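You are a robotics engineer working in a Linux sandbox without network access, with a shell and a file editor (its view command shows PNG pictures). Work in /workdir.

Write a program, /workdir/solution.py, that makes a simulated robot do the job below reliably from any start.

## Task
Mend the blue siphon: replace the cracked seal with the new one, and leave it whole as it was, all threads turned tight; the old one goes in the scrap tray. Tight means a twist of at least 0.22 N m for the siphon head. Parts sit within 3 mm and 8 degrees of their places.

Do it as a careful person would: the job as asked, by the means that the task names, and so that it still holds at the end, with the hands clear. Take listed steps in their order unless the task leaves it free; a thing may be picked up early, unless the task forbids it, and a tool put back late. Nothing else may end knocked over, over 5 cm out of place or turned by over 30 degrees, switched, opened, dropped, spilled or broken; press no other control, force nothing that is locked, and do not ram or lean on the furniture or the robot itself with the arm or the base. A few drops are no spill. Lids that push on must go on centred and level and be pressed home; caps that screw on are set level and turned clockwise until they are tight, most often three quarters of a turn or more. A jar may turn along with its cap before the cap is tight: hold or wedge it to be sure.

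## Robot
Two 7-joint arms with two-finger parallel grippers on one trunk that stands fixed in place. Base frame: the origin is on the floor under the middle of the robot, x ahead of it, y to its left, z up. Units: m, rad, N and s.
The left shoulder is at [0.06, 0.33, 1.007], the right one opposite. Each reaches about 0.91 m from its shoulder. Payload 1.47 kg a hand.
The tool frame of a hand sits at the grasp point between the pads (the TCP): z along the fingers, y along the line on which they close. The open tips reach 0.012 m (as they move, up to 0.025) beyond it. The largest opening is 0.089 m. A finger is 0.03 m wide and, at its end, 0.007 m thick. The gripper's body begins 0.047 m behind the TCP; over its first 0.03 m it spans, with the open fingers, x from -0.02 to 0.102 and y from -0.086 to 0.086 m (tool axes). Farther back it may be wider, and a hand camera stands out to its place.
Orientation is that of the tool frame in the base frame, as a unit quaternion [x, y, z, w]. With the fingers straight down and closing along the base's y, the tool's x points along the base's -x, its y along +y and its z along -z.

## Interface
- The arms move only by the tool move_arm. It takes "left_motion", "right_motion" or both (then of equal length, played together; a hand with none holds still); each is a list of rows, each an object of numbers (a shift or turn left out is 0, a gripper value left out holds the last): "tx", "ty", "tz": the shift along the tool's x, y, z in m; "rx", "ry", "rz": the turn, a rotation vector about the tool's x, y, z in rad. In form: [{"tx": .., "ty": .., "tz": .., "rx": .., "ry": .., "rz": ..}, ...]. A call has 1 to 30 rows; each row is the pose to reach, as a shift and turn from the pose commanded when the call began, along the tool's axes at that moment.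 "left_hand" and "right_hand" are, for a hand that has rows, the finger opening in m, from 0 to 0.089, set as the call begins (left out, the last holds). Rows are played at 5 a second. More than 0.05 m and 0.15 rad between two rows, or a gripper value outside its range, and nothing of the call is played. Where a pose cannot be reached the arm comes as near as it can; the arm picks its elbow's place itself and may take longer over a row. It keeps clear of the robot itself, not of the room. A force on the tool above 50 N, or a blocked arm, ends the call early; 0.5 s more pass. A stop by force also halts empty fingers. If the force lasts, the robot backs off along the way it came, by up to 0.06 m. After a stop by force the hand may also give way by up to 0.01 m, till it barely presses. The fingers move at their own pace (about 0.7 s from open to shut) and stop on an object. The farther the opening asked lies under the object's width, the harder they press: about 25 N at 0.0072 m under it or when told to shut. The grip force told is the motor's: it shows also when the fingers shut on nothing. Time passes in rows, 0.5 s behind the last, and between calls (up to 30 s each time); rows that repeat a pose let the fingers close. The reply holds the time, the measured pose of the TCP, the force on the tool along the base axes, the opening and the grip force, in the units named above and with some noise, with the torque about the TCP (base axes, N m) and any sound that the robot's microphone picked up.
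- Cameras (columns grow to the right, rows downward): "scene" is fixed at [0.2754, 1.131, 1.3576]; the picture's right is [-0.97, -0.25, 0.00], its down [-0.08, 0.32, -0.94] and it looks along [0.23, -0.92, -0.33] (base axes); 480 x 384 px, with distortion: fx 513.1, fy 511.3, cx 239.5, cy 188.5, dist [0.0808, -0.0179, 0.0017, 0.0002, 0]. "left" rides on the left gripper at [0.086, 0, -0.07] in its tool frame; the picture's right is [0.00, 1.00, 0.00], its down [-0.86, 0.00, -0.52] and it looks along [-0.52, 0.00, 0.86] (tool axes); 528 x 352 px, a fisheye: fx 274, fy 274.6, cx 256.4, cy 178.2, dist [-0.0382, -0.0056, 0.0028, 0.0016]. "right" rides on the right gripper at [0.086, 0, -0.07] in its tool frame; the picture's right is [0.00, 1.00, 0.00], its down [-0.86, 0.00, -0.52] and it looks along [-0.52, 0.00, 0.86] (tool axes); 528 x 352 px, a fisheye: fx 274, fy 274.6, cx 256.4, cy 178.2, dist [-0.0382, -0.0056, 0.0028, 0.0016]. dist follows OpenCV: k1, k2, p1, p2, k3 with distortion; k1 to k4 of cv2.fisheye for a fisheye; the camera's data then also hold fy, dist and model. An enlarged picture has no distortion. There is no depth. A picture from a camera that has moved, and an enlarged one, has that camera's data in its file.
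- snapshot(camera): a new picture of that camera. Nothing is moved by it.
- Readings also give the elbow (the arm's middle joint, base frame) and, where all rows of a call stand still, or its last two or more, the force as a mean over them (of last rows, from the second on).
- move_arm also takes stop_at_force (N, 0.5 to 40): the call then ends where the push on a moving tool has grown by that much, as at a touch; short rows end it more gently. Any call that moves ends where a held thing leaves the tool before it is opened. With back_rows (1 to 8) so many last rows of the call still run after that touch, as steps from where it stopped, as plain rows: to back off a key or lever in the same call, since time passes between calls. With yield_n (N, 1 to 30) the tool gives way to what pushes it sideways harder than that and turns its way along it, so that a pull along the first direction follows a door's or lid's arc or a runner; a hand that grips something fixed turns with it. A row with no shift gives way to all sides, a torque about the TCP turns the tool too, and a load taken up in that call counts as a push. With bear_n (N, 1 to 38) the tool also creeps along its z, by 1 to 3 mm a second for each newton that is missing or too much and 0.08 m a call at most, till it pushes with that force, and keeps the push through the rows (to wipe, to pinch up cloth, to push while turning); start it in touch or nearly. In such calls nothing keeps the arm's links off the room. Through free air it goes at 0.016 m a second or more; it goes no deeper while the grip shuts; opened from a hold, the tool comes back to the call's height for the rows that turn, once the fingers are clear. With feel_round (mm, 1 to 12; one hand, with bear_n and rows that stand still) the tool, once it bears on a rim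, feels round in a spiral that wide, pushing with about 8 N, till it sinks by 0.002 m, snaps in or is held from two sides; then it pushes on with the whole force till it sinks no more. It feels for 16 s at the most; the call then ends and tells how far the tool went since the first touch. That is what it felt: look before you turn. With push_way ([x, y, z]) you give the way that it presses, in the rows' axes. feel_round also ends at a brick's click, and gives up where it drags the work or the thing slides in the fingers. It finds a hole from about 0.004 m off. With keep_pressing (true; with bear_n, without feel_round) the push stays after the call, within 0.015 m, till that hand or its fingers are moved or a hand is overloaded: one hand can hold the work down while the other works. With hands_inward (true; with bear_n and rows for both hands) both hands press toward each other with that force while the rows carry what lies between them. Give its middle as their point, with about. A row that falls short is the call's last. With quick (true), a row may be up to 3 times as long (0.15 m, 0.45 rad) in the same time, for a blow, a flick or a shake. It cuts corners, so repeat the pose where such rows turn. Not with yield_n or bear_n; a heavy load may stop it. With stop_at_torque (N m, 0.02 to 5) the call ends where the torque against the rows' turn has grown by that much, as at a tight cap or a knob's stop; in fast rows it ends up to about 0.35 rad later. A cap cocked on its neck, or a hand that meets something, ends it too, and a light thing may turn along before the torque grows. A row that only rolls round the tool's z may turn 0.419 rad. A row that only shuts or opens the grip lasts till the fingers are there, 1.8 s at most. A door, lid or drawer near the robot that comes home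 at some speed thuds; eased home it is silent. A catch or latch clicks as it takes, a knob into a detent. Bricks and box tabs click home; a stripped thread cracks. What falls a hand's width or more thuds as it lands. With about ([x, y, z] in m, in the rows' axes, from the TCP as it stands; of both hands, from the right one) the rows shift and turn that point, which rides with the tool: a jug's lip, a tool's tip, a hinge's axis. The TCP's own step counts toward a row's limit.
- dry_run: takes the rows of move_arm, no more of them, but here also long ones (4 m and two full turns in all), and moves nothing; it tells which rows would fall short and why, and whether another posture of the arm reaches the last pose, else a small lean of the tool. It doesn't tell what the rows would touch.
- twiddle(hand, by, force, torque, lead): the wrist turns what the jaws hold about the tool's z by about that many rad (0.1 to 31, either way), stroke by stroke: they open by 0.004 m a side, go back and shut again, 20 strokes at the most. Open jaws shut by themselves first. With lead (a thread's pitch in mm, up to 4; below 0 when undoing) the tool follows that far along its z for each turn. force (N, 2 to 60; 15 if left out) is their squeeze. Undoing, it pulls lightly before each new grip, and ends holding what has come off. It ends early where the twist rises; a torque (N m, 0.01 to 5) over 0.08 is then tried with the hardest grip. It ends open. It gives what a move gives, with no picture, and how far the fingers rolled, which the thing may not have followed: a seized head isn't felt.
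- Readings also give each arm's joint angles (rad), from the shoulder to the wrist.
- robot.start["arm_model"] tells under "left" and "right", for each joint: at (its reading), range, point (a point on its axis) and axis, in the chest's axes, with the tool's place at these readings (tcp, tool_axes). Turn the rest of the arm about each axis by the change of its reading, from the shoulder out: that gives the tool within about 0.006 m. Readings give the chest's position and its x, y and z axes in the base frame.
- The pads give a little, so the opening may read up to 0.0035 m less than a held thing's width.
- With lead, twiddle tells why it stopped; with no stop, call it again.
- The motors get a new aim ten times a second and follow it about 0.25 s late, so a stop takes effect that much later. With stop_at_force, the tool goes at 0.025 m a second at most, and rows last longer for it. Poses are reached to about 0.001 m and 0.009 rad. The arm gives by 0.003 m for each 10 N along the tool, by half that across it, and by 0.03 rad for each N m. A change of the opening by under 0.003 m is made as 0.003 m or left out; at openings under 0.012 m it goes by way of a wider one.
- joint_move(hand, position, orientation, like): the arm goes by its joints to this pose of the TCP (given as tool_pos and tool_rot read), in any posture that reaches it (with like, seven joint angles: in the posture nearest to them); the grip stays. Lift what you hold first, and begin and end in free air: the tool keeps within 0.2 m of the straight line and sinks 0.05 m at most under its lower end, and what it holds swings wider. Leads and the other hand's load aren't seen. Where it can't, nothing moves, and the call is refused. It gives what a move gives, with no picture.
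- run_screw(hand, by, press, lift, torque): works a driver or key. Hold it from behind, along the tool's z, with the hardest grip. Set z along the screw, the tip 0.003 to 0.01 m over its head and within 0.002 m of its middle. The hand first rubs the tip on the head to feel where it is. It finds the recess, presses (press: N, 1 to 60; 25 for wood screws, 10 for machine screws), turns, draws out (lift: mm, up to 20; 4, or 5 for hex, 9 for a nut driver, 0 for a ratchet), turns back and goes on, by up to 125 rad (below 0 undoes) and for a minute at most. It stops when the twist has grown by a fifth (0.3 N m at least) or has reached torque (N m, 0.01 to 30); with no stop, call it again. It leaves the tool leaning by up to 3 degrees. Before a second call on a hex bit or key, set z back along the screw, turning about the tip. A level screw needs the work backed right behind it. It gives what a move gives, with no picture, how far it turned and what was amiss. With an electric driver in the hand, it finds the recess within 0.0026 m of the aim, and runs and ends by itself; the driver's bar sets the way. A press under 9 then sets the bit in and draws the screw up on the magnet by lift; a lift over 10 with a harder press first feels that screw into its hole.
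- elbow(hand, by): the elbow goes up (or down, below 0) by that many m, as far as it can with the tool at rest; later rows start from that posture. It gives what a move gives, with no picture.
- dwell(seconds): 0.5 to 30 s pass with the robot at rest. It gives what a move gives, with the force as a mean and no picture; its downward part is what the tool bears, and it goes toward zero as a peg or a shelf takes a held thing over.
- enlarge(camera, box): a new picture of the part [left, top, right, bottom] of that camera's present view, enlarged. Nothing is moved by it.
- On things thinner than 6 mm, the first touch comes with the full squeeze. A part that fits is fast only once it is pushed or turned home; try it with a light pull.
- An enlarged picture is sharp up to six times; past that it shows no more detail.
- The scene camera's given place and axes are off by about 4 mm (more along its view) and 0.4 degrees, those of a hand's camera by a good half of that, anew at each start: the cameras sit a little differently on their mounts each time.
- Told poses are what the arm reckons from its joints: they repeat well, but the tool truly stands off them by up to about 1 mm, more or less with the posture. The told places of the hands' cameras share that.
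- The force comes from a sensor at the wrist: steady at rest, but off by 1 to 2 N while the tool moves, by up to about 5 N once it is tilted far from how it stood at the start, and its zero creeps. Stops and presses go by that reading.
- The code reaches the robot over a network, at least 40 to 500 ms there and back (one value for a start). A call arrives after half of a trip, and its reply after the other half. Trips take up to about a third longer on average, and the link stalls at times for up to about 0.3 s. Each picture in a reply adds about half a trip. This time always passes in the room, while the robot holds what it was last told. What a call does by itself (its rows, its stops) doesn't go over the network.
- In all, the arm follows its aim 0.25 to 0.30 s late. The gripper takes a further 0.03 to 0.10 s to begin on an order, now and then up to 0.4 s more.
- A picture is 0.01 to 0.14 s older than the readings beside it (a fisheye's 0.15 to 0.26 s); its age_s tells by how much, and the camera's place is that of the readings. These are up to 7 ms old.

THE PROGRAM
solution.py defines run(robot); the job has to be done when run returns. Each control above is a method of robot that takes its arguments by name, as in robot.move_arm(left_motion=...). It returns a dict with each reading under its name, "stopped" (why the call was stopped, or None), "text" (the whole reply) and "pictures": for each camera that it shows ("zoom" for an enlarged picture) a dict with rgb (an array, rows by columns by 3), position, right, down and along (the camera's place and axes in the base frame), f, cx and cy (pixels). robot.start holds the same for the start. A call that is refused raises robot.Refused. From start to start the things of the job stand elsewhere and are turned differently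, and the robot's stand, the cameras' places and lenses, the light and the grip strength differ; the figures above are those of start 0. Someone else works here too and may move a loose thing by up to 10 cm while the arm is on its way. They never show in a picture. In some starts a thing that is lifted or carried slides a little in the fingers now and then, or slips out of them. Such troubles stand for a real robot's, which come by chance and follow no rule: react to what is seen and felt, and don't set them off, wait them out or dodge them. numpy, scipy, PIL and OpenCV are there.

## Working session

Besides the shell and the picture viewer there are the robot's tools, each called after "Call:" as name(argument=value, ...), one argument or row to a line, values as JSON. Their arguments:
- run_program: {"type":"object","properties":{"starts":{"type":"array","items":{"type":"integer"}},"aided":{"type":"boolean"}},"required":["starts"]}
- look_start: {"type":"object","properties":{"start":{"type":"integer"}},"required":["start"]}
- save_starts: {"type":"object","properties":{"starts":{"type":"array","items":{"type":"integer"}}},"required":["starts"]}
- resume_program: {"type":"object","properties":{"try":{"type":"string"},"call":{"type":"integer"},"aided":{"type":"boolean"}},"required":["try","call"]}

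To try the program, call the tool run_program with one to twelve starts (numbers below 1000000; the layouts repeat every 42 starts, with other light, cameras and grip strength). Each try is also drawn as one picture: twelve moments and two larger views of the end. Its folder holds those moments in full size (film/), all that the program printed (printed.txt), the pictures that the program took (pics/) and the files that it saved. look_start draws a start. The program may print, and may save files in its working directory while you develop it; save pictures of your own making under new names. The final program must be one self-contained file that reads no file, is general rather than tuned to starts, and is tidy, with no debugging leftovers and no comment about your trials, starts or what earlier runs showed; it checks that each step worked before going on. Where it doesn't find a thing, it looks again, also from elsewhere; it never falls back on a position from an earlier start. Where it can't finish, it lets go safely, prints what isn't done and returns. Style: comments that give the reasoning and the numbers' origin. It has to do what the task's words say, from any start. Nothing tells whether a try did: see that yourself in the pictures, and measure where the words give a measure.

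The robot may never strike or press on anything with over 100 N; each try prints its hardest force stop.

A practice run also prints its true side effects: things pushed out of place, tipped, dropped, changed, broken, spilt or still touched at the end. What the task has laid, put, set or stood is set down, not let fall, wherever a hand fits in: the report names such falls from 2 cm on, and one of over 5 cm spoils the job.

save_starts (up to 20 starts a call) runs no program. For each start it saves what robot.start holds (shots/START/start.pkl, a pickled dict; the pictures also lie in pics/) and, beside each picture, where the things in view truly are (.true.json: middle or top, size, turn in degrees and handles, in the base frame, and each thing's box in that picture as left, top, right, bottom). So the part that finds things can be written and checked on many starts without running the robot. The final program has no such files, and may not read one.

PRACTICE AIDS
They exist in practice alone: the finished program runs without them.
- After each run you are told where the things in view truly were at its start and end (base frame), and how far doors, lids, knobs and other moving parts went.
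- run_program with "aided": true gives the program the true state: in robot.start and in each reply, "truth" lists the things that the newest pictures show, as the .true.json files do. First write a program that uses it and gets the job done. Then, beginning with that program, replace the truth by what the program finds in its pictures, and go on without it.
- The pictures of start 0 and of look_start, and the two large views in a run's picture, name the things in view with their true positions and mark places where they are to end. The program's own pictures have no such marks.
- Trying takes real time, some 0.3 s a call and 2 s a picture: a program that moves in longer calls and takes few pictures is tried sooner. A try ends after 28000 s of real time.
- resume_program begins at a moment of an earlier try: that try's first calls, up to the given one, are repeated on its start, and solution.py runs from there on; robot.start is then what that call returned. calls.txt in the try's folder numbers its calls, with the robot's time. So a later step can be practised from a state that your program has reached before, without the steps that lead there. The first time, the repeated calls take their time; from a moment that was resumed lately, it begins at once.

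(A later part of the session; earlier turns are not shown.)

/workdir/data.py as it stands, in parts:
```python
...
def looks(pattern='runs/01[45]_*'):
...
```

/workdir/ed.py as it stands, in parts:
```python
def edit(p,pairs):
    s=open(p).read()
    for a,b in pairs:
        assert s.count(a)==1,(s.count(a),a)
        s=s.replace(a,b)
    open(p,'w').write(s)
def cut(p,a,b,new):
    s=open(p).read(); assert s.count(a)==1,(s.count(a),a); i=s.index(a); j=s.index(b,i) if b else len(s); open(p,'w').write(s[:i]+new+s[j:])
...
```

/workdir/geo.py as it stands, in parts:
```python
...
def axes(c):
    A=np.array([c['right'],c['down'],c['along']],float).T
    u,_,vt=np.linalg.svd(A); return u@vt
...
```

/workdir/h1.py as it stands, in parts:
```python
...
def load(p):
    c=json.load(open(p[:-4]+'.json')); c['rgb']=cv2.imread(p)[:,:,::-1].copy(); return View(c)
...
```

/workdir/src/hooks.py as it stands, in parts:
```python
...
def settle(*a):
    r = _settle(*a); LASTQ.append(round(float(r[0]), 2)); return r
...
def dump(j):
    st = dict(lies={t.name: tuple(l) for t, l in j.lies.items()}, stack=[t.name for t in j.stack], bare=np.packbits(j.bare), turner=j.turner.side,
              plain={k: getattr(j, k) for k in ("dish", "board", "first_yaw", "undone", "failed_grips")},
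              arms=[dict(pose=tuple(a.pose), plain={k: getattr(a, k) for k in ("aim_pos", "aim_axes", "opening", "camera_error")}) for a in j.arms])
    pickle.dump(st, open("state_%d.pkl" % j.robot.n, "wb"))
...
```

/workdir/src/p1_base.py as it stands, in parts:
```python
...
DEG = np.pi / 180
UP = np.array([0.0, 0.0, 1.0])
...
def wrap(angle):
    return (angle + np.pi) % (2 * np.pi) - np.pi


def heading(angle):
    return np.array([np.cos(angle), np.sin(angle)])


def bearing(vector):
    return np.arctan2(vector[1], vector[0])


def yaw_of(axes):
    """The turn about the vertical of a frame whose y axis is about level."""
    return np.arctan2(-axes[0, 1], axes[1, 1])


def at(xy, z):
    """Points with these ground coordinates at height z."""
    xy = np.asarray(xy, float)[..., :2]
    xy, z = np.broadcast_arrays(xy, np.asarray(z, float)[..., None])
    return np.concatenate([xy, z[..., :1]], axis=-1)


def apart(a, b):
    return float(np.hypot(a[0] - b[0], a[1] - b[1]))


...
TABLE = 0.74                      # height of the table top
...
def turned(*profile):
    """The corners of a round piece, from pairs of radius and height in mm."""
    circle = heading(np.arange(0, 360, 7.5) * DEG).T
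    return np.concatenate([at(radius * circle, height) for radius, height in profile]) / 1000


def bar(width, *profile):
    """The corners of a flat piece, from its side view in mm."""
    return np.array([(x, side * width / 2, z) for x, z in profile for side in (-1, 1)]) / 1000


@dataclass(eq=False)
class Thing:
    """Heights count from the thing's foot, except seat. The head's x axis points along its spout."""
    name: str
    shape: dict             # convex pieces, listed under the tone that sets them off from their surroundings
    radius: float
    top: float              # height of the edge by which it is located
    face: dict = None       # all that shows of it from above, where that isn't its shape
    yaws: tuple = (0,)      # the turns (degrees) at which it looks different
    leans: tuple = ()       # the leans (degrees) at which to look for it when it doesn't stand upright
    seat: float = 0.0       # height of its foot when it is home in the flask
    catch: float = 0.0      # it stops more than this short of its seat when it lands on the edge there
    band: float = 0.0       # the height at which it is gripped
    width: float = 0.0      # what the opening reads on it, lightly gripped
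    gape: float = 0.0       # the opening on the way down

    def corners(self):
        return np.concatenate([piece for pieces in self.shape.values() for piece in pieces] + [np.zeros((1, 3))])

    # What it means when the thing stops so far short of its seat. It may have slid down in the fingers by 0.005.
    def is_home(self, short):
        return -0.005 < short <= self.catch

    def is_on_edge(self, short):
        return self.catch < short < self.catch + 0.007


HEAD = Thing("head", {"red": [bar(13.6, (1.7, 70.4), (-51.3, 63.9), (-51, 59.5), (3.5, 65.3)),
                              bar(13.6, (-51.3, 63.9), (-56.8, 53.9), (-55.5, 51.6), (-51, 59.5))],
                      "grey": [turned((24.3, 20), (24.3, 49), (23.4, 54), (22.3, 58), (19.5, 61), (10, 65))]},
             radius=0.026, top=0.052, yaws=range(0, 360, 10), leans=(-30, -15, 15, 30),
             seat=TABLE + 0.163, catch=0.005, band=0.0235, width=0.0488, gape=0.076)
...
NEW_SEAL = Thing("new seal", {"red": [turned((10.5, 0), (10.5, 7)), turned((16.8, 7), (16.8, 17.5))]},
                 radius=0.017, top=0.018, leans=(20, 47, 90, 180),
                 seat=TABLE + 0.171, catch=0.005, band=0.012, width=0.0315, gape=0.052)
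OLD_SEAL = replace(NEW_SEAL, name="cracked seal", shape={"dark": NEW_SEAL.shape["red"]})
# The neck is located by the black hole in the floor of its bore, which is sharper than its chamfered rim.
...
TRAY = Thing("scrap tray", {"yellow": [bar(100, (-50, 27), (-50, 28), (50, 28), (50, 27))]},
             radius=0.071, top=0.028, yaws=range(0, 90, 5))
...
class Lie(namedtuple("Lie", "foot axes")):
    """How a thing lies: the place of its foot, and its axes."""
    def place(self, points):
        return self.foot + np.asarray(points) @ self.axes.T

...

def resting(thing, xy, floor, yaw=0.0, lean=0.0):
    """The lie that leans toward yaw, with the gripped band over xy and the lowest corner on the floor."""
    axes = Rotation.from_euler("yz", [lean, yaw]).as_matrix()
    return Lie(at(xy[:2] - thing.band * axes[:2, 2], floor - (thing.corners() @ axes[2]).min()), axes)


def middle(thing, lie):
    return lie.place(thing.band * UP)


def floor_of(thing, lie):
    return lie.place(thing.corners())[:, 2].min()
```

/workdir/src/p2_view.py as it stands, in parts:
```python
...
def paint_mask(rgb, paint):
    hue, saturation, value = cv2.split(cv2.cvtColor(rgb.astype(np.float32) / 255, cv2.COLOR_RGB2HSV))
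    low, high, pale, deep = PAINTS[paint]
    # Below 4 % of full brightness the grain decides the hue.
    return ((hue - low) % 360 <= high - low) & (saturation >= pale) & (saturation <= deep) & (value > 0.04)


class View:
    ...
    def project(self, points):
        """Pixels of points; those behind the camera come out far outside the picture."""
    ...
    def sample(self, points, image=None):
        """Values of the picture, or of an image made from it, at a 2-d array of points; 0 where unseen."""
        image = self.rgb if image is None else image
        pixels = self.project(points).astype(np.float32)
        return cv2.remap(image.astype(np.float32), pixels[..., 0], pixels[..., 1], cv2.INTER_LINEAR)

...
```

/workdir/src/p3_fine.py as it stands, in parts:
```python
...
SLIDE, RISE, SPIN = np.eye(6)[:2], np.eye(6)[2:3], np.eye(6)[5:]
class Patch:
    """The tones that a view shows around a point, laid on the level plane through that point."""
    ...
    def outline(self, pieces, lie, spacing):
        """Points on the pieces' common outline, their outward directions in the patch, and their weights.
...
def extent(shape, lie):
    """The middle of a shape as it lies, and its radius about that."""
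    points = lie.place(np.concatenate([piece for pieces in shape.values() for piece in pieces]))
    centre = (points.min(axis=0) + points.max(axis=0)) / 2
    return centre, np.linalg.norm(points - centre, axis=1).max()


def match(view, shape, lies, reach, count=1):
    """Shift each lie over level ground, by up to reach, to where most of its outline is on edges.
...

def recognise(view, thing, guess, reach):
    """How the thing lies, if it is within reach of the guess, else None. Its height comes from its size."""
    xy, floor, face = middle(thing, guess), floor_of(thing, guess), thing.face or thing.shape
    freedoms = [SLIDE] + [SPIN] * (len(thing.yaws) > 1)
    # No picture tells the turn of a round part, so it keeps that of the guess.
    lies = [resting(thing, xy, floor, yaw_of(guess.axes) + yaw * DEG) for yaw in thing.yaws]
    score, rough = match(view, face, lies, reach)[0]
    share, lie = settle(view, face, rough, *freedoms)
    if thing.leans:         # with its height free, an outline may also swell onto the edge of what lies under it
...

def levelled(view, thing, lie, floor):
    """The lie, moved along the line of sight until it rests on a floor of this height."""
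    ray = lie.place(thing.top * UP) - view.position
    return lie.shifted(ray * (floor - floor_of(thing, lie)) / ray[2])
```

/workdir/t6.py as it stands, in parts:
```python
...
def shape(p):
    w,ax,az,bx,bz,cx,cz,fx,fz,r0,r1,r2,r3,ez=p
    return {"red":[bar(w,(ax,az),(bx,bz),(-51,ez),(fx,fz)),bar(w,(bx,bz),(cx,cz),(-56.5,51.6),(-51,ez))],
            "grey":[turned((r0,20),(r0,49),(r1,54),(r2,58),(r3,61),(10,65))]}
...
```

View /workdir/my/h1.png

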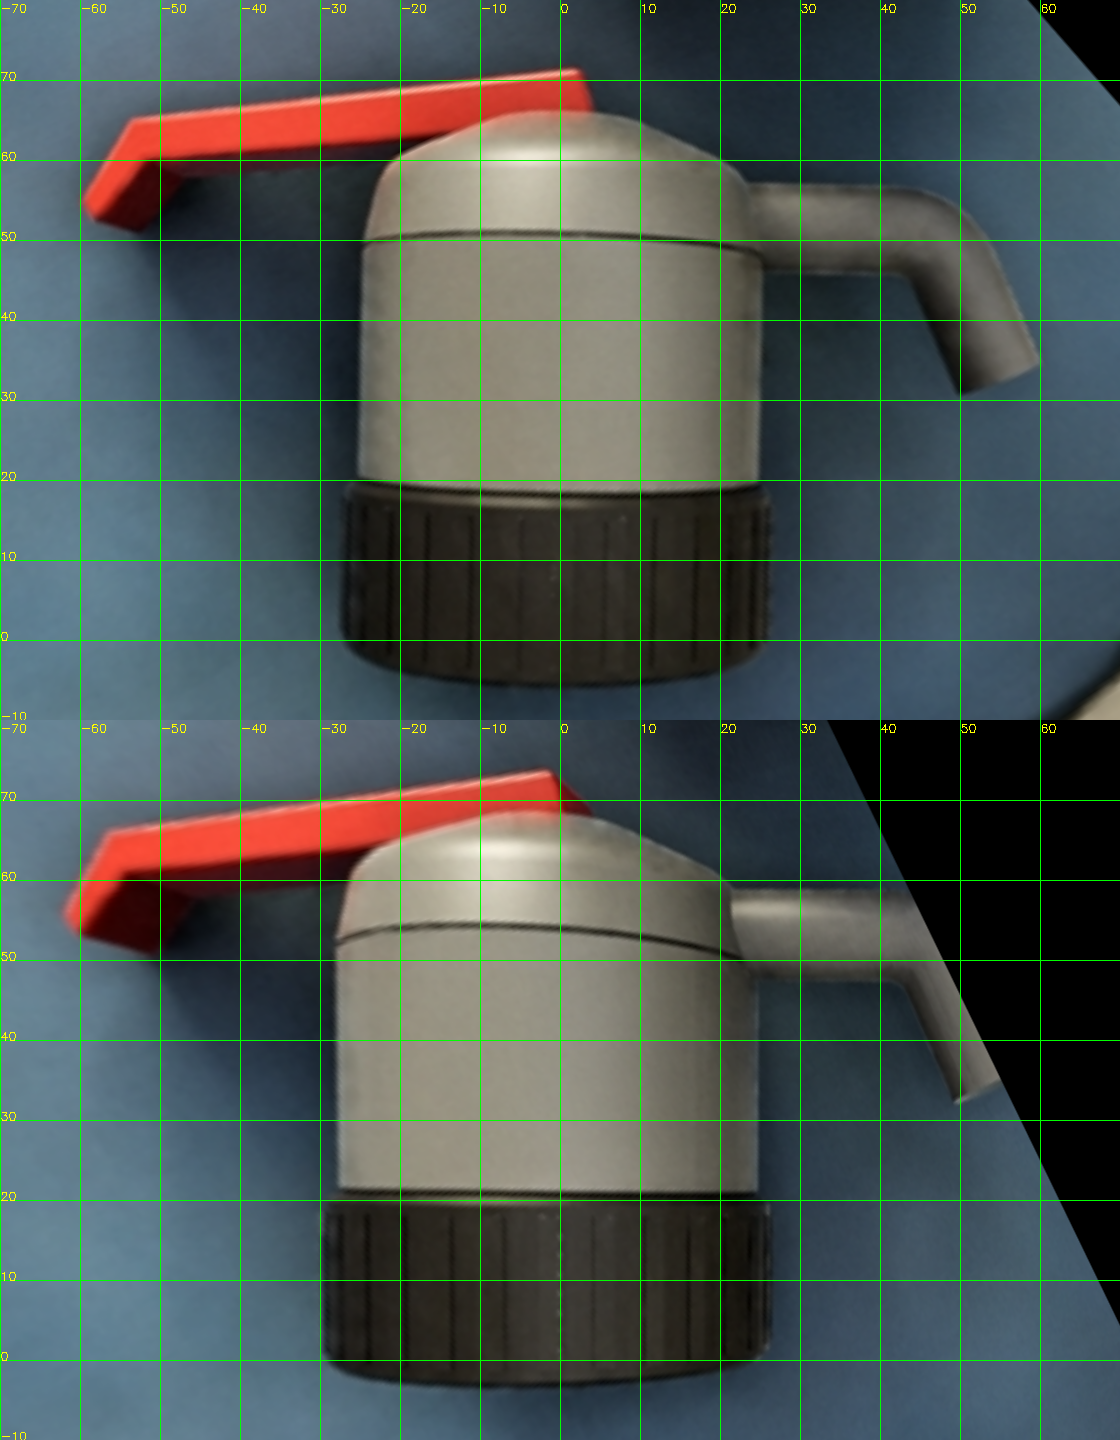

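```bash
cd /workdir; cat > h2.py <<'E'
from h1 import *
from scipy.spatial import ConvexHull
def tube(r,*path):
    pts=[]
    P=np.array(path,float); d=P[-1]-P[0]; d/=np.linalg.norm(d); n=np.array([-d[1],d[0]])
    for p in P:
        for a in np.arange(0,360,15)*DEG:
            q=p+n*r*np.cos(a); pts.append((q[0],r*np.sin(a),q[1]))
    return np.array(pts)/1000
pts=np.concatenate(HEAD.shape['red']+HEAD.shape['grey']+[turned((26,0),(26,20)),tube(5,(20,52),(44,52)),tube(5,(48,49),(54.5,33.5))])
H=ConvexHull(pts)
for com in ([0,0,.035],[0,0,.04],[0,0,.03]):
    com=np.array(com)
    # quasi-static descent from random directions
    rng=np.random.default_rng(0); U=rng.normal(size=(3000,3)); U/=np.linalg.norm(U,axis=1)[:,None]
    V=pts[H.vertices]-com
    def h(U): return -(U@V.T).min(1)
    for s in np.geomspace(.05,.002,600):
        C=U+rng.normal(size=U.shape)*s; C/=np.linalg.norm(C,axis=1)[:,None]
        b=h(C)<h(U); U[b]=C[b]
    cl=[]
    for u in U:
        for c in cl:
            if c[0]@u>np.cos(8*DEG): c[1]+=1; break
        else: cl.append([u,1])
    print(com)
    for u,n in sorted(cl,key=lambda c:-c[1]):
        # up in head frame = (-sin(lean)cos(spin), sin(lean) sin(spin), cos(lean))
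        print('  lean %.0f spin %.0f  h %.1f  share %.2f'%(np.arccos(u[2])/DEG,np.arctan2(u[1],-u[0])/DEG,h(u[None])[0]*1000,n/len(U)))
E
python3 h2.py
```

```text
[0. 0. 0.]
  lean 93 spin -71  h 25.0  share 0.20
  lean 93 spin 101  h 25.0  share 0.19
  lean 93 spin -101  h 25.0  share 0.18
  lean 93 spin 70  h 25.1  share 0.14
  lean 0 spin -97  h 35.0  share 0.10
  lean 93 spin 79  h 25.0  share 0.08
  lean 93 spin -86  h 25.0  share 0.03
  lean 173 spin -180  h 34.9  share 0.02
  lean 60 spin 180  h 39.9  share 0.02
  lean 162 spin -0  h 34.3  share 0.02
  lean 81 spin 120  h 31.0  share 0.00
  lean 65 spin 146  h 38.3  share 0.00
  lean 71 spin -134  h 35.8  share 0.00
  lean 62 spin -43  h 39.4  share 0.00
  lean 82 spin 61  h 30.8  share 0.00
  lean 86 spin -64  h 28.4  share 0.00
  lean 47 spin 4  h 42.8  share 0.00
  lean 73 spin -55  h 35.1  share 0.00
  lean 76 spin -126  h 33.5  share 0.00
  lean 67 spin -142  h 37.6  share 0.00
  lean 74 spin 129  h 34.6  share 0.00
  lean 89 spin -111  h 26.4  share 0.00
  lean 60 spin 166  h 39.9  share 0.00
  lean 50 spin -21  h 42.4  share 0.00
  lean 54 spin 31  h 41.7  share 0.00
  lean 144 spin 100  h 32.5  share 0.00
  lean 69 spin 51  h 36.7  share 0.00
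  lean 60 spin -166  h 39.9  share 0.00
  lean 62 spin -157  h 39.5  share 0.00
  lean 105 spin -75  h 27.5  share 0.00
  lean 87 spin 114  h 28.0  share 0.00
[0. 0. 0.]
  lean 93 spin -71  h 24.7  share 0.16
  lean 93 spin -101  h 24.7  share 0.16
  lean 93 spin 71  h 24.7  share 0.15
  lean 93 spin 108  h 24.8  share 0.13
  lean 0 spin -97  h 40.0  share 0.08
  lean 93 spin 86  h 24.7  share 0.05
  lean 144 spin -100  h 28.4  share 0.03
  lean 144 spin 100  h 28.4  share 0.03
  lean 144 spin 57  h 28.5  share 0.03
  lean 173 spin 180  h 30.0  share 0.03
  lean 144 spin -57  h 28.5  share 0.02
  lean 162 spin -0  h 29.5  share 0.02
  lean 60 spin 180  h 42.4  share 0.02
  lean 93 spin -86  h 24.7  share 0.02
  lean 143 spin -71  h 28.5  share 0.01
  lean 133 spin 71  h 28.6  share 0.01
  lean 133 spin -64  h 28.6  share 0.01
  lean 133 spin -94  h 28.6  share 0.01
  lean 143 spin 79  h 28.5  share 0.01
  lean 133 spin 94  h 28.6  share 0.01
  lean 82 spin 119  h 31.2  share 0.00
  lean 143 spin -86  h 28.5  share 0.00
  lean 133 spin -79  h 28.6  share 0.00
  lean 71 spin 53  h 37.4  share 0.00
  lean 69 spin -51  h 38.6  share 0.00
  lean 73 spin -131  h 36.4  share 0.00
  lean 50 spin -22  h 45.6  share 0.00
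  lean 69 spin 138  h 38.7  share 0.00
  lean 84 spin 64  h 29.7  share 0.00
  lean 91 spin -109  h 25.5  share 0.00
  lean 68 spin -139  h 38.9  share 0.00
  lean 63 spin -153  h 41.5  share 0.00
  lean 60 spin 166  h 42.4  share 0.00
  lean 53 spin 29  h 44.9  share 0.00
  lean 79 spin -123  h 33.1  share 0.00
[0. 0. 0.]
  lean 93 spin 79  h 25.3  share 0.22
  lean 93 spin -71  h 25.3  share 0.19
  lean 93 spin 101  h 25.3  share 0.18
  lean 93 spin -108  h 25.3  share 0.14
  lean 0 spin -97  h 30.0  share 0.13
  lean 93 spin -94  h 25.3  share 0.07
  lean 60 spin 176  h 37.5  share 0.02
  lean 173 spin 180  h 39.9  share 0.02
  lean 162 spin -0  h 39.0  share 0.01
  lean 47 spin -4  h 39.4  share 0.00
  lean 93 spin 69  h 25.4  share 0.00
  lean 68 spin 140  h 35.4  share 0.00
  lean 119 spin -180  h 61.3  share 0.00
  lean 82 spin -119  h 30.0  share 0.00
  lean 83 spin 118  h 29.3  share 0.00
  lean 62 spin -155  h 37.0  share 0.00
  lean 79 spin 59  h 31.2  share 0.00
  lean 72 spin -54  h 34.0  share 0.00
  lean 60 spin -168  h 37.5  share 0.00
  lean 66 spin -143  h 35.8  share 0.00
  lean 64 spin 150  h 36.6  share 0.00
  lean 74 spin 130  h 33.4  share 0.00
  lean 73 spin -131  h 33.6  share 0.00
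  lean 62 spin -44  h 37.0  share 0.00
  lean 87 spin -113  h 27.5  share 0.00
  lean 51 spin -24  h 39.1  share 0.00
```

```bash
cd /workdir; for d in runs/05[6-9]* runs/06*; do [ -d $d/pics ] && echo -n "$d "; done | tr ' ' '\n' | awk -F_ '{print $1}' | uniq -c; ls runs/04[0-3]*/pics 2>/dev/null | wc -l; df -h /workdir | tail -1; nproc; cat > h3.py <<'E'
# collect all pictures that show the new seal, with its fit
from h1 import *
import glob,pickle,os
from multiprocessing import Pool
def one(p):
    v=load(p)
    m=paint_mask(v.rgb,'red').astype(np.uint8)
    n,lab,st,ce=cv2.connectedComponentsWithStats(m)
    res=[]
    for i in range(1,n):
        if st[i,4]<4000 or not .7<st[i,2]/st[i,3]<1.4 or st[i,4]<.45*st[i,2]*st[i,3]: continue
        c=np.array([st[i,0]+st[i,2]/2,st[i,1]+st[i,3]/2])
        ray=v.axes@np.r_[(c-[v.picture['cx'],v.picture['cy']])/v.picture['f'],1]
        floor=NEW_SEAL.seat if v.position[2]>1.0 else TABLE+.002
        xy=(v.position+ray*(floor+.014-v.position[2])/ray[2])[:2]
        lie=recognise(v,NEW_SEAL,resting(NEW_SEAL,xy,floor),.01)
        if lie is not None: res.append((p,tuple(lie),floor))
    return res
if __name__=='__main__':
    ps=sorted(glob.glob('runs/0[456]*/pics/*_zoom.png')); print(len(ps))
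    with Pool() as P: R=sum(P.map(one,ps,chunksize=8),[])
    pickle.dump(R,open('my/seals.pkl','wb')); print(len(R))
E
time python3 h3.py
```

```text
     12 runs/060
     12 runs/061
0
/dev/vda        252G  2.5G   79G   4% /
2
930
116
real	0m28.664s
user	0m40.175s
sys	0m11.152s
```

```bash
cd /workdir; cat > h4.py <<'E'
from h1 import *
import pickle
def stem_edge(view, lie, radii=np.arange(8.5,13.1,0.25)):
    """mean |radial slope| of log brightness round the stem's end"""
    circle=heading(np.arange(0,360,5)*DEG).T
    pts=lie.place(at(radii[:,None,None]*circle/1000,0.0))
    shade=cv2.GaussianBlur(np.log(view.rgb.astype(np.float32).sum(-1)/765+0.04),(0,0),1.0)
    prof=view.sample(pts,shade)
    return prof
rows=[]
ims=[];labs=[]
for p,l,floor in pickle.load(open('my/seals.pkl','rb')):
    v=load(p); lie=Lie(*l)
    twin=Lie(lie.place(0.0245*UP),lie.axes*[-1,1,-1])
    eye=v.position-lie.foot; eye/=np.linalg.norm(eye)
    c=eye@lie.axes[:,2]
    shown=twin if c>0 else lie
    prof=stem_edge(v,shown,np.arange(9,12.1,.25))
    step=np.abs(prof[4:]-prof[:-4]).max(0)
    rows.append((np.median(step),np.percentile(step,25),p,np.degrees(np.arccos(abs(c))),np.degrees(np.arccos(np.clip(lie.axes[2,2],-1,1))),(lie.foot[2]-floor)*1000))
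for r in sorted(rows)[::-1][:50]: print('%.3f %.3f %s view %.0f lean %.0f dz %.1f'%r)
print([round(float(r[0]),3) for r in sorted(rows)[::-1][50:]])
E
python3 h4.py
```

```text
0.533 0.018 runs/060_start95/pics/236_zoom.png view 36 lean 0 dz 1.9
0.488 0.287 runs/061_start102/pics/239_zoom.png view 31 lean 0 dz 1.2
0.481 0.017 runs/061_start105/pics/225_zoom.png view 31 lean 0 dz 6.8
0.472 0.032 runs/060_start98/pics/221_zoom.png view 32 lean 0 dz 4.9
0.439 0.016 runs/061_start102/pics/208_zoom.png view 31 lean 0 dz 2.7
0.408 0.033 runs/060_start89/pics/227_zoom.png view 31 lean 0 dz 0.3
0.382 0.016 runs/061_start108/pics/213_zoom.png view 31 lean 0 dz 1.1
0.374 0.014 runs/061_start111/pics/213_zoom.png view 31 lean 0 dz 3.4
0.373 0.021 runs/060_start91/pics/210_zoom.png view 31 lean 0 dz 2.0
0.359 0.016 runs/060_start99/pics/213_zoom.png view 31 lean 0 dz 0.0
0.358 0.021 runs/060_start96/pics/211_zoom.png view 31 lean 0 dz 3.0
0.338 0.020 runs/060_start93/pics/236_zoom.png view 32 lean 0 dz 2.5
0.320 0.020 runs/061_start109/pics/215_zoom.png view 30 lean 0 dz 3.1
0.313 0.021 runs/061_start106/pics/222_zoom.png view 31 lean 0 dz 2.3
0.306 0.020 runs/060_start97/pics/218_zoom.png view 30 lean 0 dz -2.0
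0.294 0.020 runs/060_start90/pics/208_zoom.png view 31 lean 0 dz -2.8
0.293 0.016 runs/060_start100/pics/224_zoom.png view 31 lean 0 dz 0.8
0.285 0.019 runs/061_start110/pics/209_zoom.png view 30 lean 0 dz 2.1
0.282 0.216 runs/061_start102/pics/236_zoom.png view 34 lean 25 dz 4.5
0.280 0.080 runs/061_start102/pics/222_zoom.png view 3 lean 0 dz 3.3
0.280 0.023 runs/061_start112/pics/216_zoom.png view 31 lean 0 dz 2.0
0.253 0.179 runs/061_start102/pics/232_zoom.png view 35 lean 25 dz 4.5
0.252 0.165 runs/061_start102/pics/229_zoom.png view 30 lean 26 dz 4.6
0.249 0.024 runs/060_start94/pics/211_zoom.png view 31 lean 0 dz -0.3
0.245 0.187 runs/061_start102/pics/324_zoom.png view 12 lean 0 dz 1.6
0.225 0.163 runs/061_start102/pics/341_zoom.png view 12 lean 0 dz 1.3
0.223 0.022 runs/061_start103/pics/212_zoom.png view 30 lean 0 dz 2.8
0.212 0.186 runs/061_start102/pics/219_zoom.png view 17 lean 22 dz 4.0
0.201 0.162 runs/061_start102/pics/259_zoom.png view 12 lean 0 dz -6.0
0.200 0.016 runs/060_start92/pics/214_zoom.png view 30 lean 0 dz -0.8
0.172 0.103 runs/061_start102/pics/271_zoom.png view 30 lean 0 dz -6.6
0.172 0.012 runs/061_start104/pics/213_zoom.png view 30 lean 0 dz 0.1
0.162 0.094 runs/061_start102/pics/266_zoom.png view 12 lean 0 dz -6.1
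0.111 0.015 runs/061_start107/pics/233_zoom.png view 30 lean 0 dz 5.2
0.025 0.020 runs/060_start89/pics/224_zoom.png view 11 lean 0 dz 0.9
0.024 0.019 runs/060_start89/pics/221_zoom.png view 11 lean 0 dz 0.9
0.023 0.019 runs/060_start89/pics/212_zoom.png view 12 lean 0 dz 0.9
0.023 0.019 runs/060_start98/pics/218_zoom.png view 12 lean 0 dz 5.3
0.022 0.014 runs/061_start101/pics/231_zoom.png view 25 lean 0 dz 5.4
0.022 0.017 runs/060_start89/pics/217_zoom.png view 11 lean 0 dz 1.0
0.022 0.016 runs/060_start98/pics/241_zoom.png view 12 lean 0 dz 4.0
0.021 0.016 runs/060_start98/pics/261_zoom.png view 13 lean 0 dz 3.5
0.021 0.016 runs/061_start112/pics/212_zoom.png view 11 lean 0 dz 2.6
0.020 0.016 runs/060_start97/pics/215_zoom.png view 10 lean 0 dz -1.6
0.020 0.015 runs/061_start105/pics/222_zoom.png view 11 lean 0 dz 7.3
0.020 0.014 runs/060_start89/pics/248_zoom.png view 11 lean 0 dz -0.5
0.018 0.016 runs/061_start105/pics/219_zoom.png view 11 lean 0 dz 7.2
0.018 0.016 runs/061_start109/pics/212_zoom.png view 10 lean 0 dz 4.3
0.018 0.015 runs/060_start93/pics/233_zoom.png view 13 lean 0 dz 2.7
0.016 0.013 runs/060_start89/pics/268_zoom.png view 11 lean 0 dz -0.6
[0.016, 0.016, 0.016, 0.016, 0.015, 0.015, 0.015, 0.014, 0.014, 0.014, 0.014, 0.014, 0.014, 0.014, 0.014, 0.013, 0.013, 0.013, 0.013, 0.013, 0.013, 0.013, 0.013, 0.013, 0.012, 0.012, 0.012, 0.012, 0.012, 0.012, 0.012, 0.012, 0.011, 0.011, 0.011, 0.011, 0.011, 0.011, 0.011, 0.011, 0.011, 0.01, 0.01, 0.01, 0.01, 0.01, 0.01, 0.009, 0.009, 0.009, 0.008, 0.008, 0.008, 0.008, 0.007, 0.007, 0.007, 0.006, 0.006, 0.006, 0.006, 0.006, 0.006, 0.006, 0.005, 0.005]
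```

```bash
cd /workdir; mkdir -p old/src_v4 && cp src/p*.py old/src_v4/; cat ed.py; grep -n "leans\|\.shape\b" src/p*.py | grep -v "\.shape\[\|rgb.shape\|votes.shape\|score.shape\|room.shape"; grep -n "hand_balls(" src/p*.py
```

```text
def edit(p,pairs):
    s=open(p).read()
    for a,b in pairs:
        assert s.count(a)==1,(s.count(a),a)
        s=s.replace(a,b)
    open(p,'w').write(s)
def cut(p,a,b,new):
    s=open(p).read(); assert s.count(a)==1,(s.count(a),a); i=s.index(a); j=s.index(b,i) if b else len(s); open(p,'w').write(s[:i]+new+s[j:])
J='src/p5_job.py'; F='src/p3_fine.py'; B='src/p1_base.py'; A='src/p4_arm.py'; V='src/p2_view.py'
src/p1_base.py:96:    leans: tuple = ()       # the leans (degrees) at which to look for it when it doesn't stand upright
src/p1_base.py:104:        return np.concatenate([piece for pieces in self.shape.values() for piece in pieces] + [np.zeros((1, 3))])
src/p1_base.py:117:             radius=0.026, top=0.052, yaws=range(0, 360, 10), leans=(-30, -15, 15, 30),
src/p1_base.py:121:              radius=0.0105, top=0.018, face={"yellow": [turned((10.35, 17), (10.35, 17.8))]}, leans=(20, 53, 90, 133),
src/p1_base.py:124:                 radius=0.017, top=0.018, leans=(20, 47, 90, 180),
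src/p1_base.py:150:    """The lie that leans toward yaw, with the gripped band over xy and the lowest corner on the floor."""
src/p3_fine.py:135:    xy, floor, face = middle(thing, guess), floor_of(thing, guess), thing.face or thing.shape
src/p3_fine.py:141:    if thing.leans:         # with its height free, an outline may also swell onto the edge of what lies under it
src/p3_fine.py:148:    if thing.leans and fits[0][0] < (0.55 if thing is HEAD else 0.68):
src/p3_fine.py:149:        for lean in thing.leans:
src/p3_fine.py:151:            for score, lie in match(view, thing.shape, lies, reach)[:4]:
src/p3_fine.py:154:                share, tipped = settle(view, thing.shape, lie, SLIDE, turns)
src/p3_fine.py:160:    if thing is not HEAD and not lie.upright:       # a round part: let its x axis lie the way it leans
src/p4_arm.py:5:# tilt leans the hand about the line on which the fingers close, so that a round part stays upright in them.
src/p4_arm.py:235:    # The board's foot runs across the table at x = board; it leans back by more than 25 degrees.
src/p5_job.py:247:        lies += [resting(thing, xy, floor, yaw * DEG, np.pi / 2) for yaw in range(0, 360, 30) if 90 in thing.leans]
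src/p5_job.py:249:        for score, lie in match(view, thing.shape, lies, 0.12, count=3):
src/p5_job.py:252:                if floor < TABLE + 0.1 and thing.leans:     # the table's paint round it tells what it lies on
src/p5_job.py:420:        score, seen = match(arm.close_up(middle(part, lie), part.radius + 0.03), part.shape, [lie], 0.015)[0]
src/p5_job.py:682:        share, seen = settle(view, HEAD.shape, match(view, HEAD.shape, lies, 0.005)[0][1], SLIDE, SPIN)
src/p4_arm.py:218:def hand_balls(opening, load=None, tips=True):
src/p5_job.py:103:        balls, columns, start = hand_balls(arm.opening, arm.load), self.columns(), arm.pose
src/p5_job.py:160:        body = clearance(poses, hand_balls(part.gape, tips=False), self.columns(part), self.board)
src/p5_job.py:162:        tips = clearance(poses, hand_balls(part.gape), self.columns(*touched), self.board)
src/p5_job.py:176:        balls, columns = hand_balls(arm.opening, arm.load), self.columns()
src/p5_job.py:603:            gap = clearance(way, hand_balls(0.075), self.columns("flask", "table", *self.stack), self.board).min()
```

```bash
cd /workdir; cat > h5.py <<'E'
from h1 import *
import glob,os
from multiprocessing import Pool
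def tube(radius,*ends):
    (x0,z0),(x1,z1)=ends; lean=np.arctan2(x1-x0,z1-z0)
    return Rotation.from_euler('y',lean).apply(turned((radius,0),(radius,np.hypot(x1-x0,z1-z0))))+np.array([x0,0,z0])/1000
FULL={"red":HEAD.shape["red"],"grey":HEAD.shape["grey"]+[turned((26,0),(26,20)),np.r_[tube(5,(20,52),(45,52)),tube(5,(48,49.5),(48.5,48.5))],tube(5,(48,49.5),(54.5,33.5))]}
def all_looks(pattern):
    out=[]
    for d in sorted(glob.glob(pattern)):
        if not os.path.exists(d+'/looks.json'): continue
        zs=sorted(glob.glob(d+'/pics/*_zoom.png'), key=lambda p:int(os.path.basename(p).split('_')[0]))
        cams=[np.array(json.load(open(z[:-4]+'.json'))['position']) for z in zs]; i=0
        for l in json.load(open(d+'/looks.json')):
            j=next((j for j in range(i,len(zs)) if np.allclose(cams[j],l['cam'],atol=2e-4)),None)
            if j is None: continue
            l['png']=zs[j]; i=j+1; out.append(l)
    return out
def view_of(l):
    v=load(l['png'])
    if l['b'] is not None: v.position=v.position+np.array(l['axes'])@l['b']
    return v
def one(l):
    v=view_of(l); g=Lie(np.array(l['guess']),np.array(l['gaxes'])); res=[]
    for shape in (HEAD.shape,FULL):
        lies=[resting(HEAD,middle(HEAD,g),floor_of(HEAD,g),yaw_of(g.axes)+y*DEG) for y in HEAD.yaws]
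        sc,r=match(v,shape,lies,.035)[0]
        s0,_=settle(v,shape,r,SLIDE,SPIN)
        s,lie=settle(v,shape,r,SLIDE,SPIN,RISE); dz=lie.foot[2]-g.foot[2]
        lie=levelled(v,HEAD,lie,floor_of(HEAD,g))
        res.append([sc,s0,s,dz*1000,*((lie.foot[:2]-l['truth']['centre'][:2])*1000),wrap(yaw_of(lie.axes)-l['truth']['yaw']*DEG)/DEG])
    return res
if __name__=='__main__':
    L=[l for l in all_looks('runs/060*') if l['kind']=='head' and l['truth'] and l['b'] is not None and apart(l['guess'],l['truth']['centre'])<.02]
    with Pool() as P: R=np.array(P.map(one,L))
    np.set_printoptions(precision=2)
    onf=np.array([l['guess'][2]>.8 for l in L])
    for m in (onf,~onf):
        print(m.sum())
        for k in (0,1): print(' min',R[m,k].min(0),'mean',R[m,k].mean(0),'sd',R[m,k].std(0))
        print(' diff',(R[m,1]-R[m,0]).mean(0),(R[m,1]-R[m,0]).std(0))
E
time python3 h5.py
```

```text
36
 min [ 0.71  0.47  0.48 -0.38 -1.06 -1.34 -0.62] mean [ 0.79  0.67  0.68  0.5  -0.04  0.33  0.08] sd [0.05 0.08 0.08 0.49 0.58 0.74 0.32]
 min [ 0.66  0.47  0.52 -0.58 -0.89 -1.33 -0.59] mean [0.79 0.65 0.66 0.29 0.08 0.32 0.24] sd [0.07 0.08 0.08 0.52 0.58 0.73 0.31]
 diff [ 0.   -0.02 -0.02 -0.21  0.12 -0.    0.16] [0.05 0.05 0.05 0.26 0.08 0.05 0.14]
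25
 min [ 0.77  0.68  0.72 -0.38 -1.18 -1.18 -0.57] mean [ 0.89  0.79  0.8   0.19 -0.09  0.15 -0.07] sd [0.04 0.06 0.05 0.35 0.66 0.71 0.26]
 min [ 0.67  0.62  0.64 -0.51 -1.16 -1.17 -0.57] mean [ 0.89  0.7   0.7   0.05 -0.11  0.14 -0.08] sd [0.08 0.04 0.04 0.36 0.67 0.71 0.32]
 diff [ 0.   -0.09 -0.1  -0.14 -0.02 -0.02 -0.01] [0.04 0.04 0.04 0.08 0.04 0.05 0.12]
real	0m36.506s
user	1m5.614s
sys	0m4.536s
```

```bash
cd /workdir; cat > e12.py <<'E'
from ed import *
edit(B,[
('''@dataclass(eq=False)''','''def pipe(radius, *ends):
    """The corners of a straight pipe with round ends, from the side view of its middle line in mm."""
    ball = turned(*(radius * heading(np.arange(-60, 61, 30) * DEG).T))[::3]
    return np.concatenate([ball + np.array([x, 0, z]) / 1000 for x, z in ends])


@dataclass(eq=False)'''),
('''    face: dict = None       # all that shows of it from above, where that isn't its shape
''','''    face: dict = None       # what shows clearly of it from above, where that isn't its whole shape
'''),
('''    leans: tuple = ()       # the leans (degrees) at which to look for it when it doesn't stand upright
''','''    rests: tuple = ()       # how it can rest besides upright: a lean, and a roll about its own axis (degrees)
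'''),
('''def resting(thing, xy, floor, yaw=0.0, lean=0.0):
    """The lie that leans toward yaw, with the gripped band over xy and the lowest corner on the floor."""
    axes = Rotation.from_euler("yz", [lean, yaw]).as_matrix()
    return Lie(at(xy[:2] - thing.band * axes[:2, 2], floor - (thing.corners() @ axes[2]).min()), axes)
''','''def resting(thing, xy, floor, yaw=0.0, lean=0.0, roll=0.0):
    """The lie that leans toward yaw, with the gripped band over xy and the lowest corner on the floor."""
    axes = Rotation.from_euler("zyz", [roll, lean, yaw]).as_matrix()
    return Lie(at(xy[:2] - thing.band * axes[:2, 2], floor - (thing.corners() @ axes[2]).min()), axes)


def all_round(thing, xy, floor, lean, roll):
    """The lies in one of the thing's rests, in all directions."""
    return [resting(thing, xy, floor, yaw * DEG, lean * DEG, roll * DEG) for yaw in range(0, 360, 12)]
'''),
])
cut(B,'HEAD = Thing("head"','OLD_SEAL =','''LEVER = [bar(13.6, (1.7, 70.4), (-51.3, 63.9), (-51, 59.5), (3.5, 65.3)),
         bar(13.6, (-51.3, 63.9), (-56.8, 53.9), (-55.5, 51.6), (-51, 59.5))]
DOME = turned((24.3, 20), (24.3, 49), (23.4, 54), (22.3, 58), (19.5, 61), (10, 65))
COLLAR = turned((26, 0), (26, 20))
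SPOUT = [pipe(5, (20, 52), (45, 52)), pipe(5, (46.5, 51), (53.5, 36))]
# The rests with leans up to 30 degrees are askew on the flask; the others are the flat sides of a part's hull.
HEAD = Thing("head", {"red": LEVER, "grey": [DOME, COLLAR, *SPOUT]}, face={"red": LEVER, "grey": [DOME]},
             radius=0.026, top=0.052, yaws=range(0, 360, 10),
             rests=(*product((15, 30), (0, 180)), (60, 180), *product((93,), (-105, -75, 75, 105)),
                    *product((142,), (-100, -60, 60, 100)), (162, 0), (173, 180)),
             seat=TABLE + 0.163, catch=0.005, band=0.0235, width=0.0488, gape=0.076)
VALVE = Thing("valve", {"yellow": [turned((5.2, 0), (5.9, 2), (5.9, 6)), turned((10.2, 6), (10.2, 17.9), (4, 19.6)),
                                   turned((4, 19), (4, 25))]}, face={"yellow": [turned((10.35, 17), (10.35, 17.8))]},
              radius=0.0105, top=0.018, rests=((20, 0), (53, 0), (90, 0), (133, 0)),
              seat=TABLE + 0.183, catch=0.0035, band=0.012, width=0.0208, gape=0.044)
NEW_SEAL = Thing("new seal", {"red": [turned((10.5, 0), (10.5, 7)), turned((16.8, 7), (16.8, 17.5))]},
                 radius=0.017, top=0.018, rests=((20, 0), (47, 0), (90, 0), (160, 0)),
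                 seat=TABLE + 0.171, catch=0.005, band=0.012, width=0.0315, gape=0.052)
''')
cut(F,'def recognise(','def levelled(','''def right_end_up(view, lie):
    """The seal's lie, turned over if the picture shows its other end: the outline is the same from both.

    Where the stem points to the camera, the shading steps by 9 % or more nearly all round its edge; on the
    flat face it steps by 3 % at most.
    """
    sight = view.position - lie.foot
    facing = sight @ lie.axes[:, 2] / np.linalg.norm(sight)
    if abs(facing) < 0.7:           # from the side, the stem stands out of the outline
        return lie
    over = Lie(lie.place(0.0245 * UP), lie.axes * [-1, 1, -1])         # with its flange in the same place
    face_on, stem_on = (lie, over) if facing > 0 else (over, lie)
    rings = np.arange(0.009, 0.0121, 0.00025)[:, None, None] * heading(np.arange(0, 360, 5) * DEG).T
    shade = view.sample(stem_on.place(at(rings, 0.0)),
                        cv2.GaussianBlur(np.log(view.rgb.mean(axis=-1) / 255 + 0.04), (0, 0), 1.0))
    steps = np.abs(shade[4:] - shade[:-4]).max(axis=0)
    return stem_on if np.percentile(steps, 25) > 0.055 else face_on


def recognise(view, thing, guess, reach):
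    """How the thing lies, if it is within reach of the guess, else None. Its height comes from its size."""
    xy, floor, face = middle(thing, guess), floor_of(thing, guess), thing.face or thing.shape
    freedoms = [SLIDE] + [SPIN] * (len(thing.yaws) > 1)
    # No picture tells the turn of a round part, so it keeps that of the guess.
    lies = [resting(thing, xy, floor, yaw_of(guess.axes) + yaw * DEG) for yaw in thing.yaws]
    score, rough = match(view, face, lies, reach)[0]
    share, lie = settle(view, face, rough, *freedoms)
    if thing.rests:         # with its height free, an outline may also swell onto the edge of what lies under it
        free_share, free = settle(view, face, rough, *freedoms, RISE)
        if free_share > share - 0.05 and abs(free.foot[2] - floor) < 0.015:
            share, lie = free_share, free
    fits = [(share if score > 0.4 else 0.0, lie)]
    # Nine tenths of a round part's outline lie on edges, but only seven tenths of the head's, which is partly
    # grey on grey. With a quarter less, the thing may have tipped.
    if fits[0][0] < (0.55 if thing is HEAD else 0.68):
        for rest in thing.rests:
            for score, lie in match(view, thing.shape, all_round(thing, xy, floor, *rest), reach)[:4]:
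                if score > 0.4:
                    # A round part looks the same however it is turned about its own axis.
                    turns = np.c_[np.zeros((3, 3)), lie.axes.T][:3 if thing is HEAD else 2]
                    share, tipped = settle(view, thing.shape, lie, SLIDE, turns)
                    if not tipped.upright:
                        fits.append((share - 0.1, tipped))      # it has more ways to fit by chance
    share, lie = max(fits, key=lambda fit: fit[0])
    if share < (0.35 if thing in (HEAD, TRAY) else 0.5):
        return None
    if thing is NEW_SEAL:
        lie = right_end_up(view, lie)
    if thing is not HEAD and not lie.upright:       # a round part: let its x axis lie the way it leans
        axis = lie.axes[:, 2]
        lie = resting(thing, middle(thing, lie), floor, bearing(axis), np.arccos(np.clip(axis[2], -1, 1)))
    return lie


''')
E
python3 e12.py; cat > h6.py <<'E'
from h1 import *
for n in (416,419):
    v=load(f'runs/061_start111/pics/{n}_zoom.png')
    t=time.time(); l=recognise(v,HEAD,resting(HEAD,np.array([.67,-.22]),TABLE),.035); print(time.time()-t, l and (l.foot*1000,Rotation.from_matrix(l.axes).as_euler('zyz',degrees=True)))
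    for rest in HEAD.rests:
        r=match(v,HEAD.shape,all_round(HEAD,np.array([.67,-.22]),TABLE,*rest),.035)
        s,l=settle(v,HEAD.shape,r[0][1],SLIDE,np.eye(6)[3:])
        print('  ',rest,'%.2f %.2f'%(r[0][0],s),Rotation.from_matrix(l.axes).as_euler('zyz',degrees=True))
for n in (422,426,430,433,436,439):
    v=load(f'runs/061_start111/pics/{n}_zoom.png')
    t=time.time(); xy=np.array([.67,-.22])
    lies=[l for rest in HEAD.rests if rest[0]>45 for l in all_round(HEAD,xy,TABLE,*rest)]
    r=match(v,HEAD.shape,lies,.12,3); found=[]
    for s,l in r:
        if all(apart(middle(HEAD,l),f[1]/1000)>.025 for f in found): found.append((round(s,2),middle(HEAD,l)*1000))
        if len(found)>3: break
    print(n,time.time()-t,found)
E
python3 h6.py
```

```text
6.589085578918457 (array([ 694.6, -243.2,  767.7]), array([-107. ,   94. ,  140.8]))
   (15, 0) 0.26 0.13 [ 13.8  16.1 177.6]
   (15, 180) 0.28 0.07 [ 71.8   8.2 -60.7]
   (30, 0) 0.34 0.15 [-5.1 34.9 18.7]
   (30, 180) 0.32 0.15 [-178.3   28.   -66.1]
   (60, 180) 0.40 0.22 [-179.6   60.4  148.5]
   (93, -105) 0.71 0.48 [-107.    94.   140.8]
   (93, -75) 0.62 0.44 [-107.1   94.2  140.9]
   (93, 75) 0.42 0.26 [ 83.9  96.1 139.9]
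   (93, 105) 0.43 0.25 [111.   95.1 140.3]
   (142, -100) 0.49 0.36 [-101.5  120.   137.5]
   (142, -60) 0.41 0.17 [-65.4 142.9 105.2]
   (142, 60) 0.38 0.16 [ 65.9 142.3 103.9]
   (142, 100) 0.37 0.21 [112.5 130.  138.4]
   (162, 0) 0.35 0.19 [  35.1  149.  -141.2]
   (173, 180) 0.30 0.05 [-104.3  175.   145.7]
6.911658763885498 None
   (15, 0) 0.24 0.12 [ -19.6   27.  -148.6]
   (15, 180) 0.25 0.12 [-159.6    9.9  159.2]
   (30, 0) 0.26 0.09 [  0.2  28.6 -35.2]
   (30, 180) 0.30 0.15 [177.9  27.5 145.6]
   (60, 180) 0.47 0.21 [-163.5   62.3  143.6]
   (93, -105) 0.62 0.40 [-105.9   95.8  140.2]
   (93, -75) 0.50 0.43 [-105.3   96.4  139.7]
   (93, 75) 0.42 0.28 [ 77.3  93.8 140.2]
   (93, 105) 0.43 0.29 [ 95.5  94.8 139.6]
   (142, -100) 0.39 0.35 [-102.5  117.6  137.1]
   (142, -60) 0.36 0.19 [-56.5 149.9 165.9]
   (142, 60) 0.37 0.14 [ 59.3 146.  177.4]
   (142, 100) 0.30 0.14 [103.  136.2 133.3]
   (162, 0) 0.34 0.15 [ -4.5 157.2 -90.8]
   (173, 180) 0.27 0.10 [-118.8  171.3  122.3]
422 13.376216650009155 [(0.76, array([ 677.3, -229.4,  765.8])), (0.37, array([ 783.1, -224.1,  774.3])), (0.36, array([ 597.9, -199.9,  765.8])), (0.33, array([ 780. , -310.7,  774.3]))]
426 13.666260004043579 [(0.67, array([ 673.2, -229.5,  765.8])), (0.38, array([ 790.5, -241.1,  786.4])), (0.37, array([ 592. , -196.5,  765.8])), (0.37, array([ 785.2, -305.7,  774.3]))]
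430 13.844366550445557 [(0.59, array([ 673.2, -230.6,  765.8])), (0.4, array([ 595.5, -230.3,  781.5])), (0.35, array([ 647.5, -208.7,  781.6])), (0.35, array([ 595.6, -200.1,  781.6]))]
433 12.936233282089233 [(0.66, array([ 674.2, -231.4,  765.8])), (0.46, array([ 788.9, -183.4,  774.3])), (0.46, array([ 790.3, -280.1,  786.4])), (0.39, array([ 771.1, -237.5,  781.5]))]
436 13.37425422668457 [(0.63, array([ 676.3, -229.5,  765.8])), (0.62, array([ 681.9, -171.2,  774.3])), (0.48, array([ 706.1, -182.8,  781.5])), (0.44, array([ 677.6, -144.1,  765.8]))]
439 13.584573984146118 [(0.74, array([ 678.4, -228.4,  765.8])), (0.49, array([ 633.4, -191.5,  781.5])), (0.44, array([ 591.6, -202. ,  765.8])), (0.41, array([ 640.6, -226.1,  786.4]))]
```

```bash
cd /workdir; cat > h7.py <<'E'
from h1 import *
def overlay(v,shape,lie,scale=2):
    im=cv2.resize(v.rgb,None,fx=scale,fy=scale,interpolation=cv2.INTER_CUBIC)
    c,s=extent(shape,lie); P=Patch(v,shape,c,1.3*s+.012,.0002)
    for tone,pieces in shape.items():
        pts,_,w=P.outline(pieces,lie,.001)
        for p in (v.project(pts)+.5)*scale-.5: cv2.circle(im,tuple(np.rint(p).astype(int)),1,(0,255,0),-1)
    g=np.nan_to_num(P.images.get('grey',list(P.images.values())[0]))
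    return im,g
if __name__=='__main__':
    out=[]
    for n in (416,419):
        v=load(f'runs/061_start111/pics/{n}_zoom.png')
        r=match(v,HEAD.shape,all_round(HEAD,np.array([.67,-.22]),TABLE,93,-105),.035)
        s,l=settle(v,HEAD.shape,r[0][1],np.eye(6)); print(s,l.foot*1000,floor_of(HEAD,l))
        im,g=overlay(v,HEAD.shape,l)
        g=cv2.resize(np.clip((g+2.5)*70,0,255).astype(np.uint8),(700,700))
        c=(v.project(middle(HEAD,l))*2).astype(int); im=np.pad(im,((350,350),(350,350),(0,0)))[c[1]:c[1]+700,c[0]:c[0]+700]
        out.append(np.hstack([im,np.dstack([g]*3)]))
    cv2.imwrite('my/h7.png',np.vstack(out)[:,:,::-1])
E
python3 h7.py
```

```text
0.4794801641586867 [ 694.6 -243.3  768. ] 0.7401730585772973
0.48823322795925533 [ 694.1 -245.6  767.6] 0.7387973030951123
```

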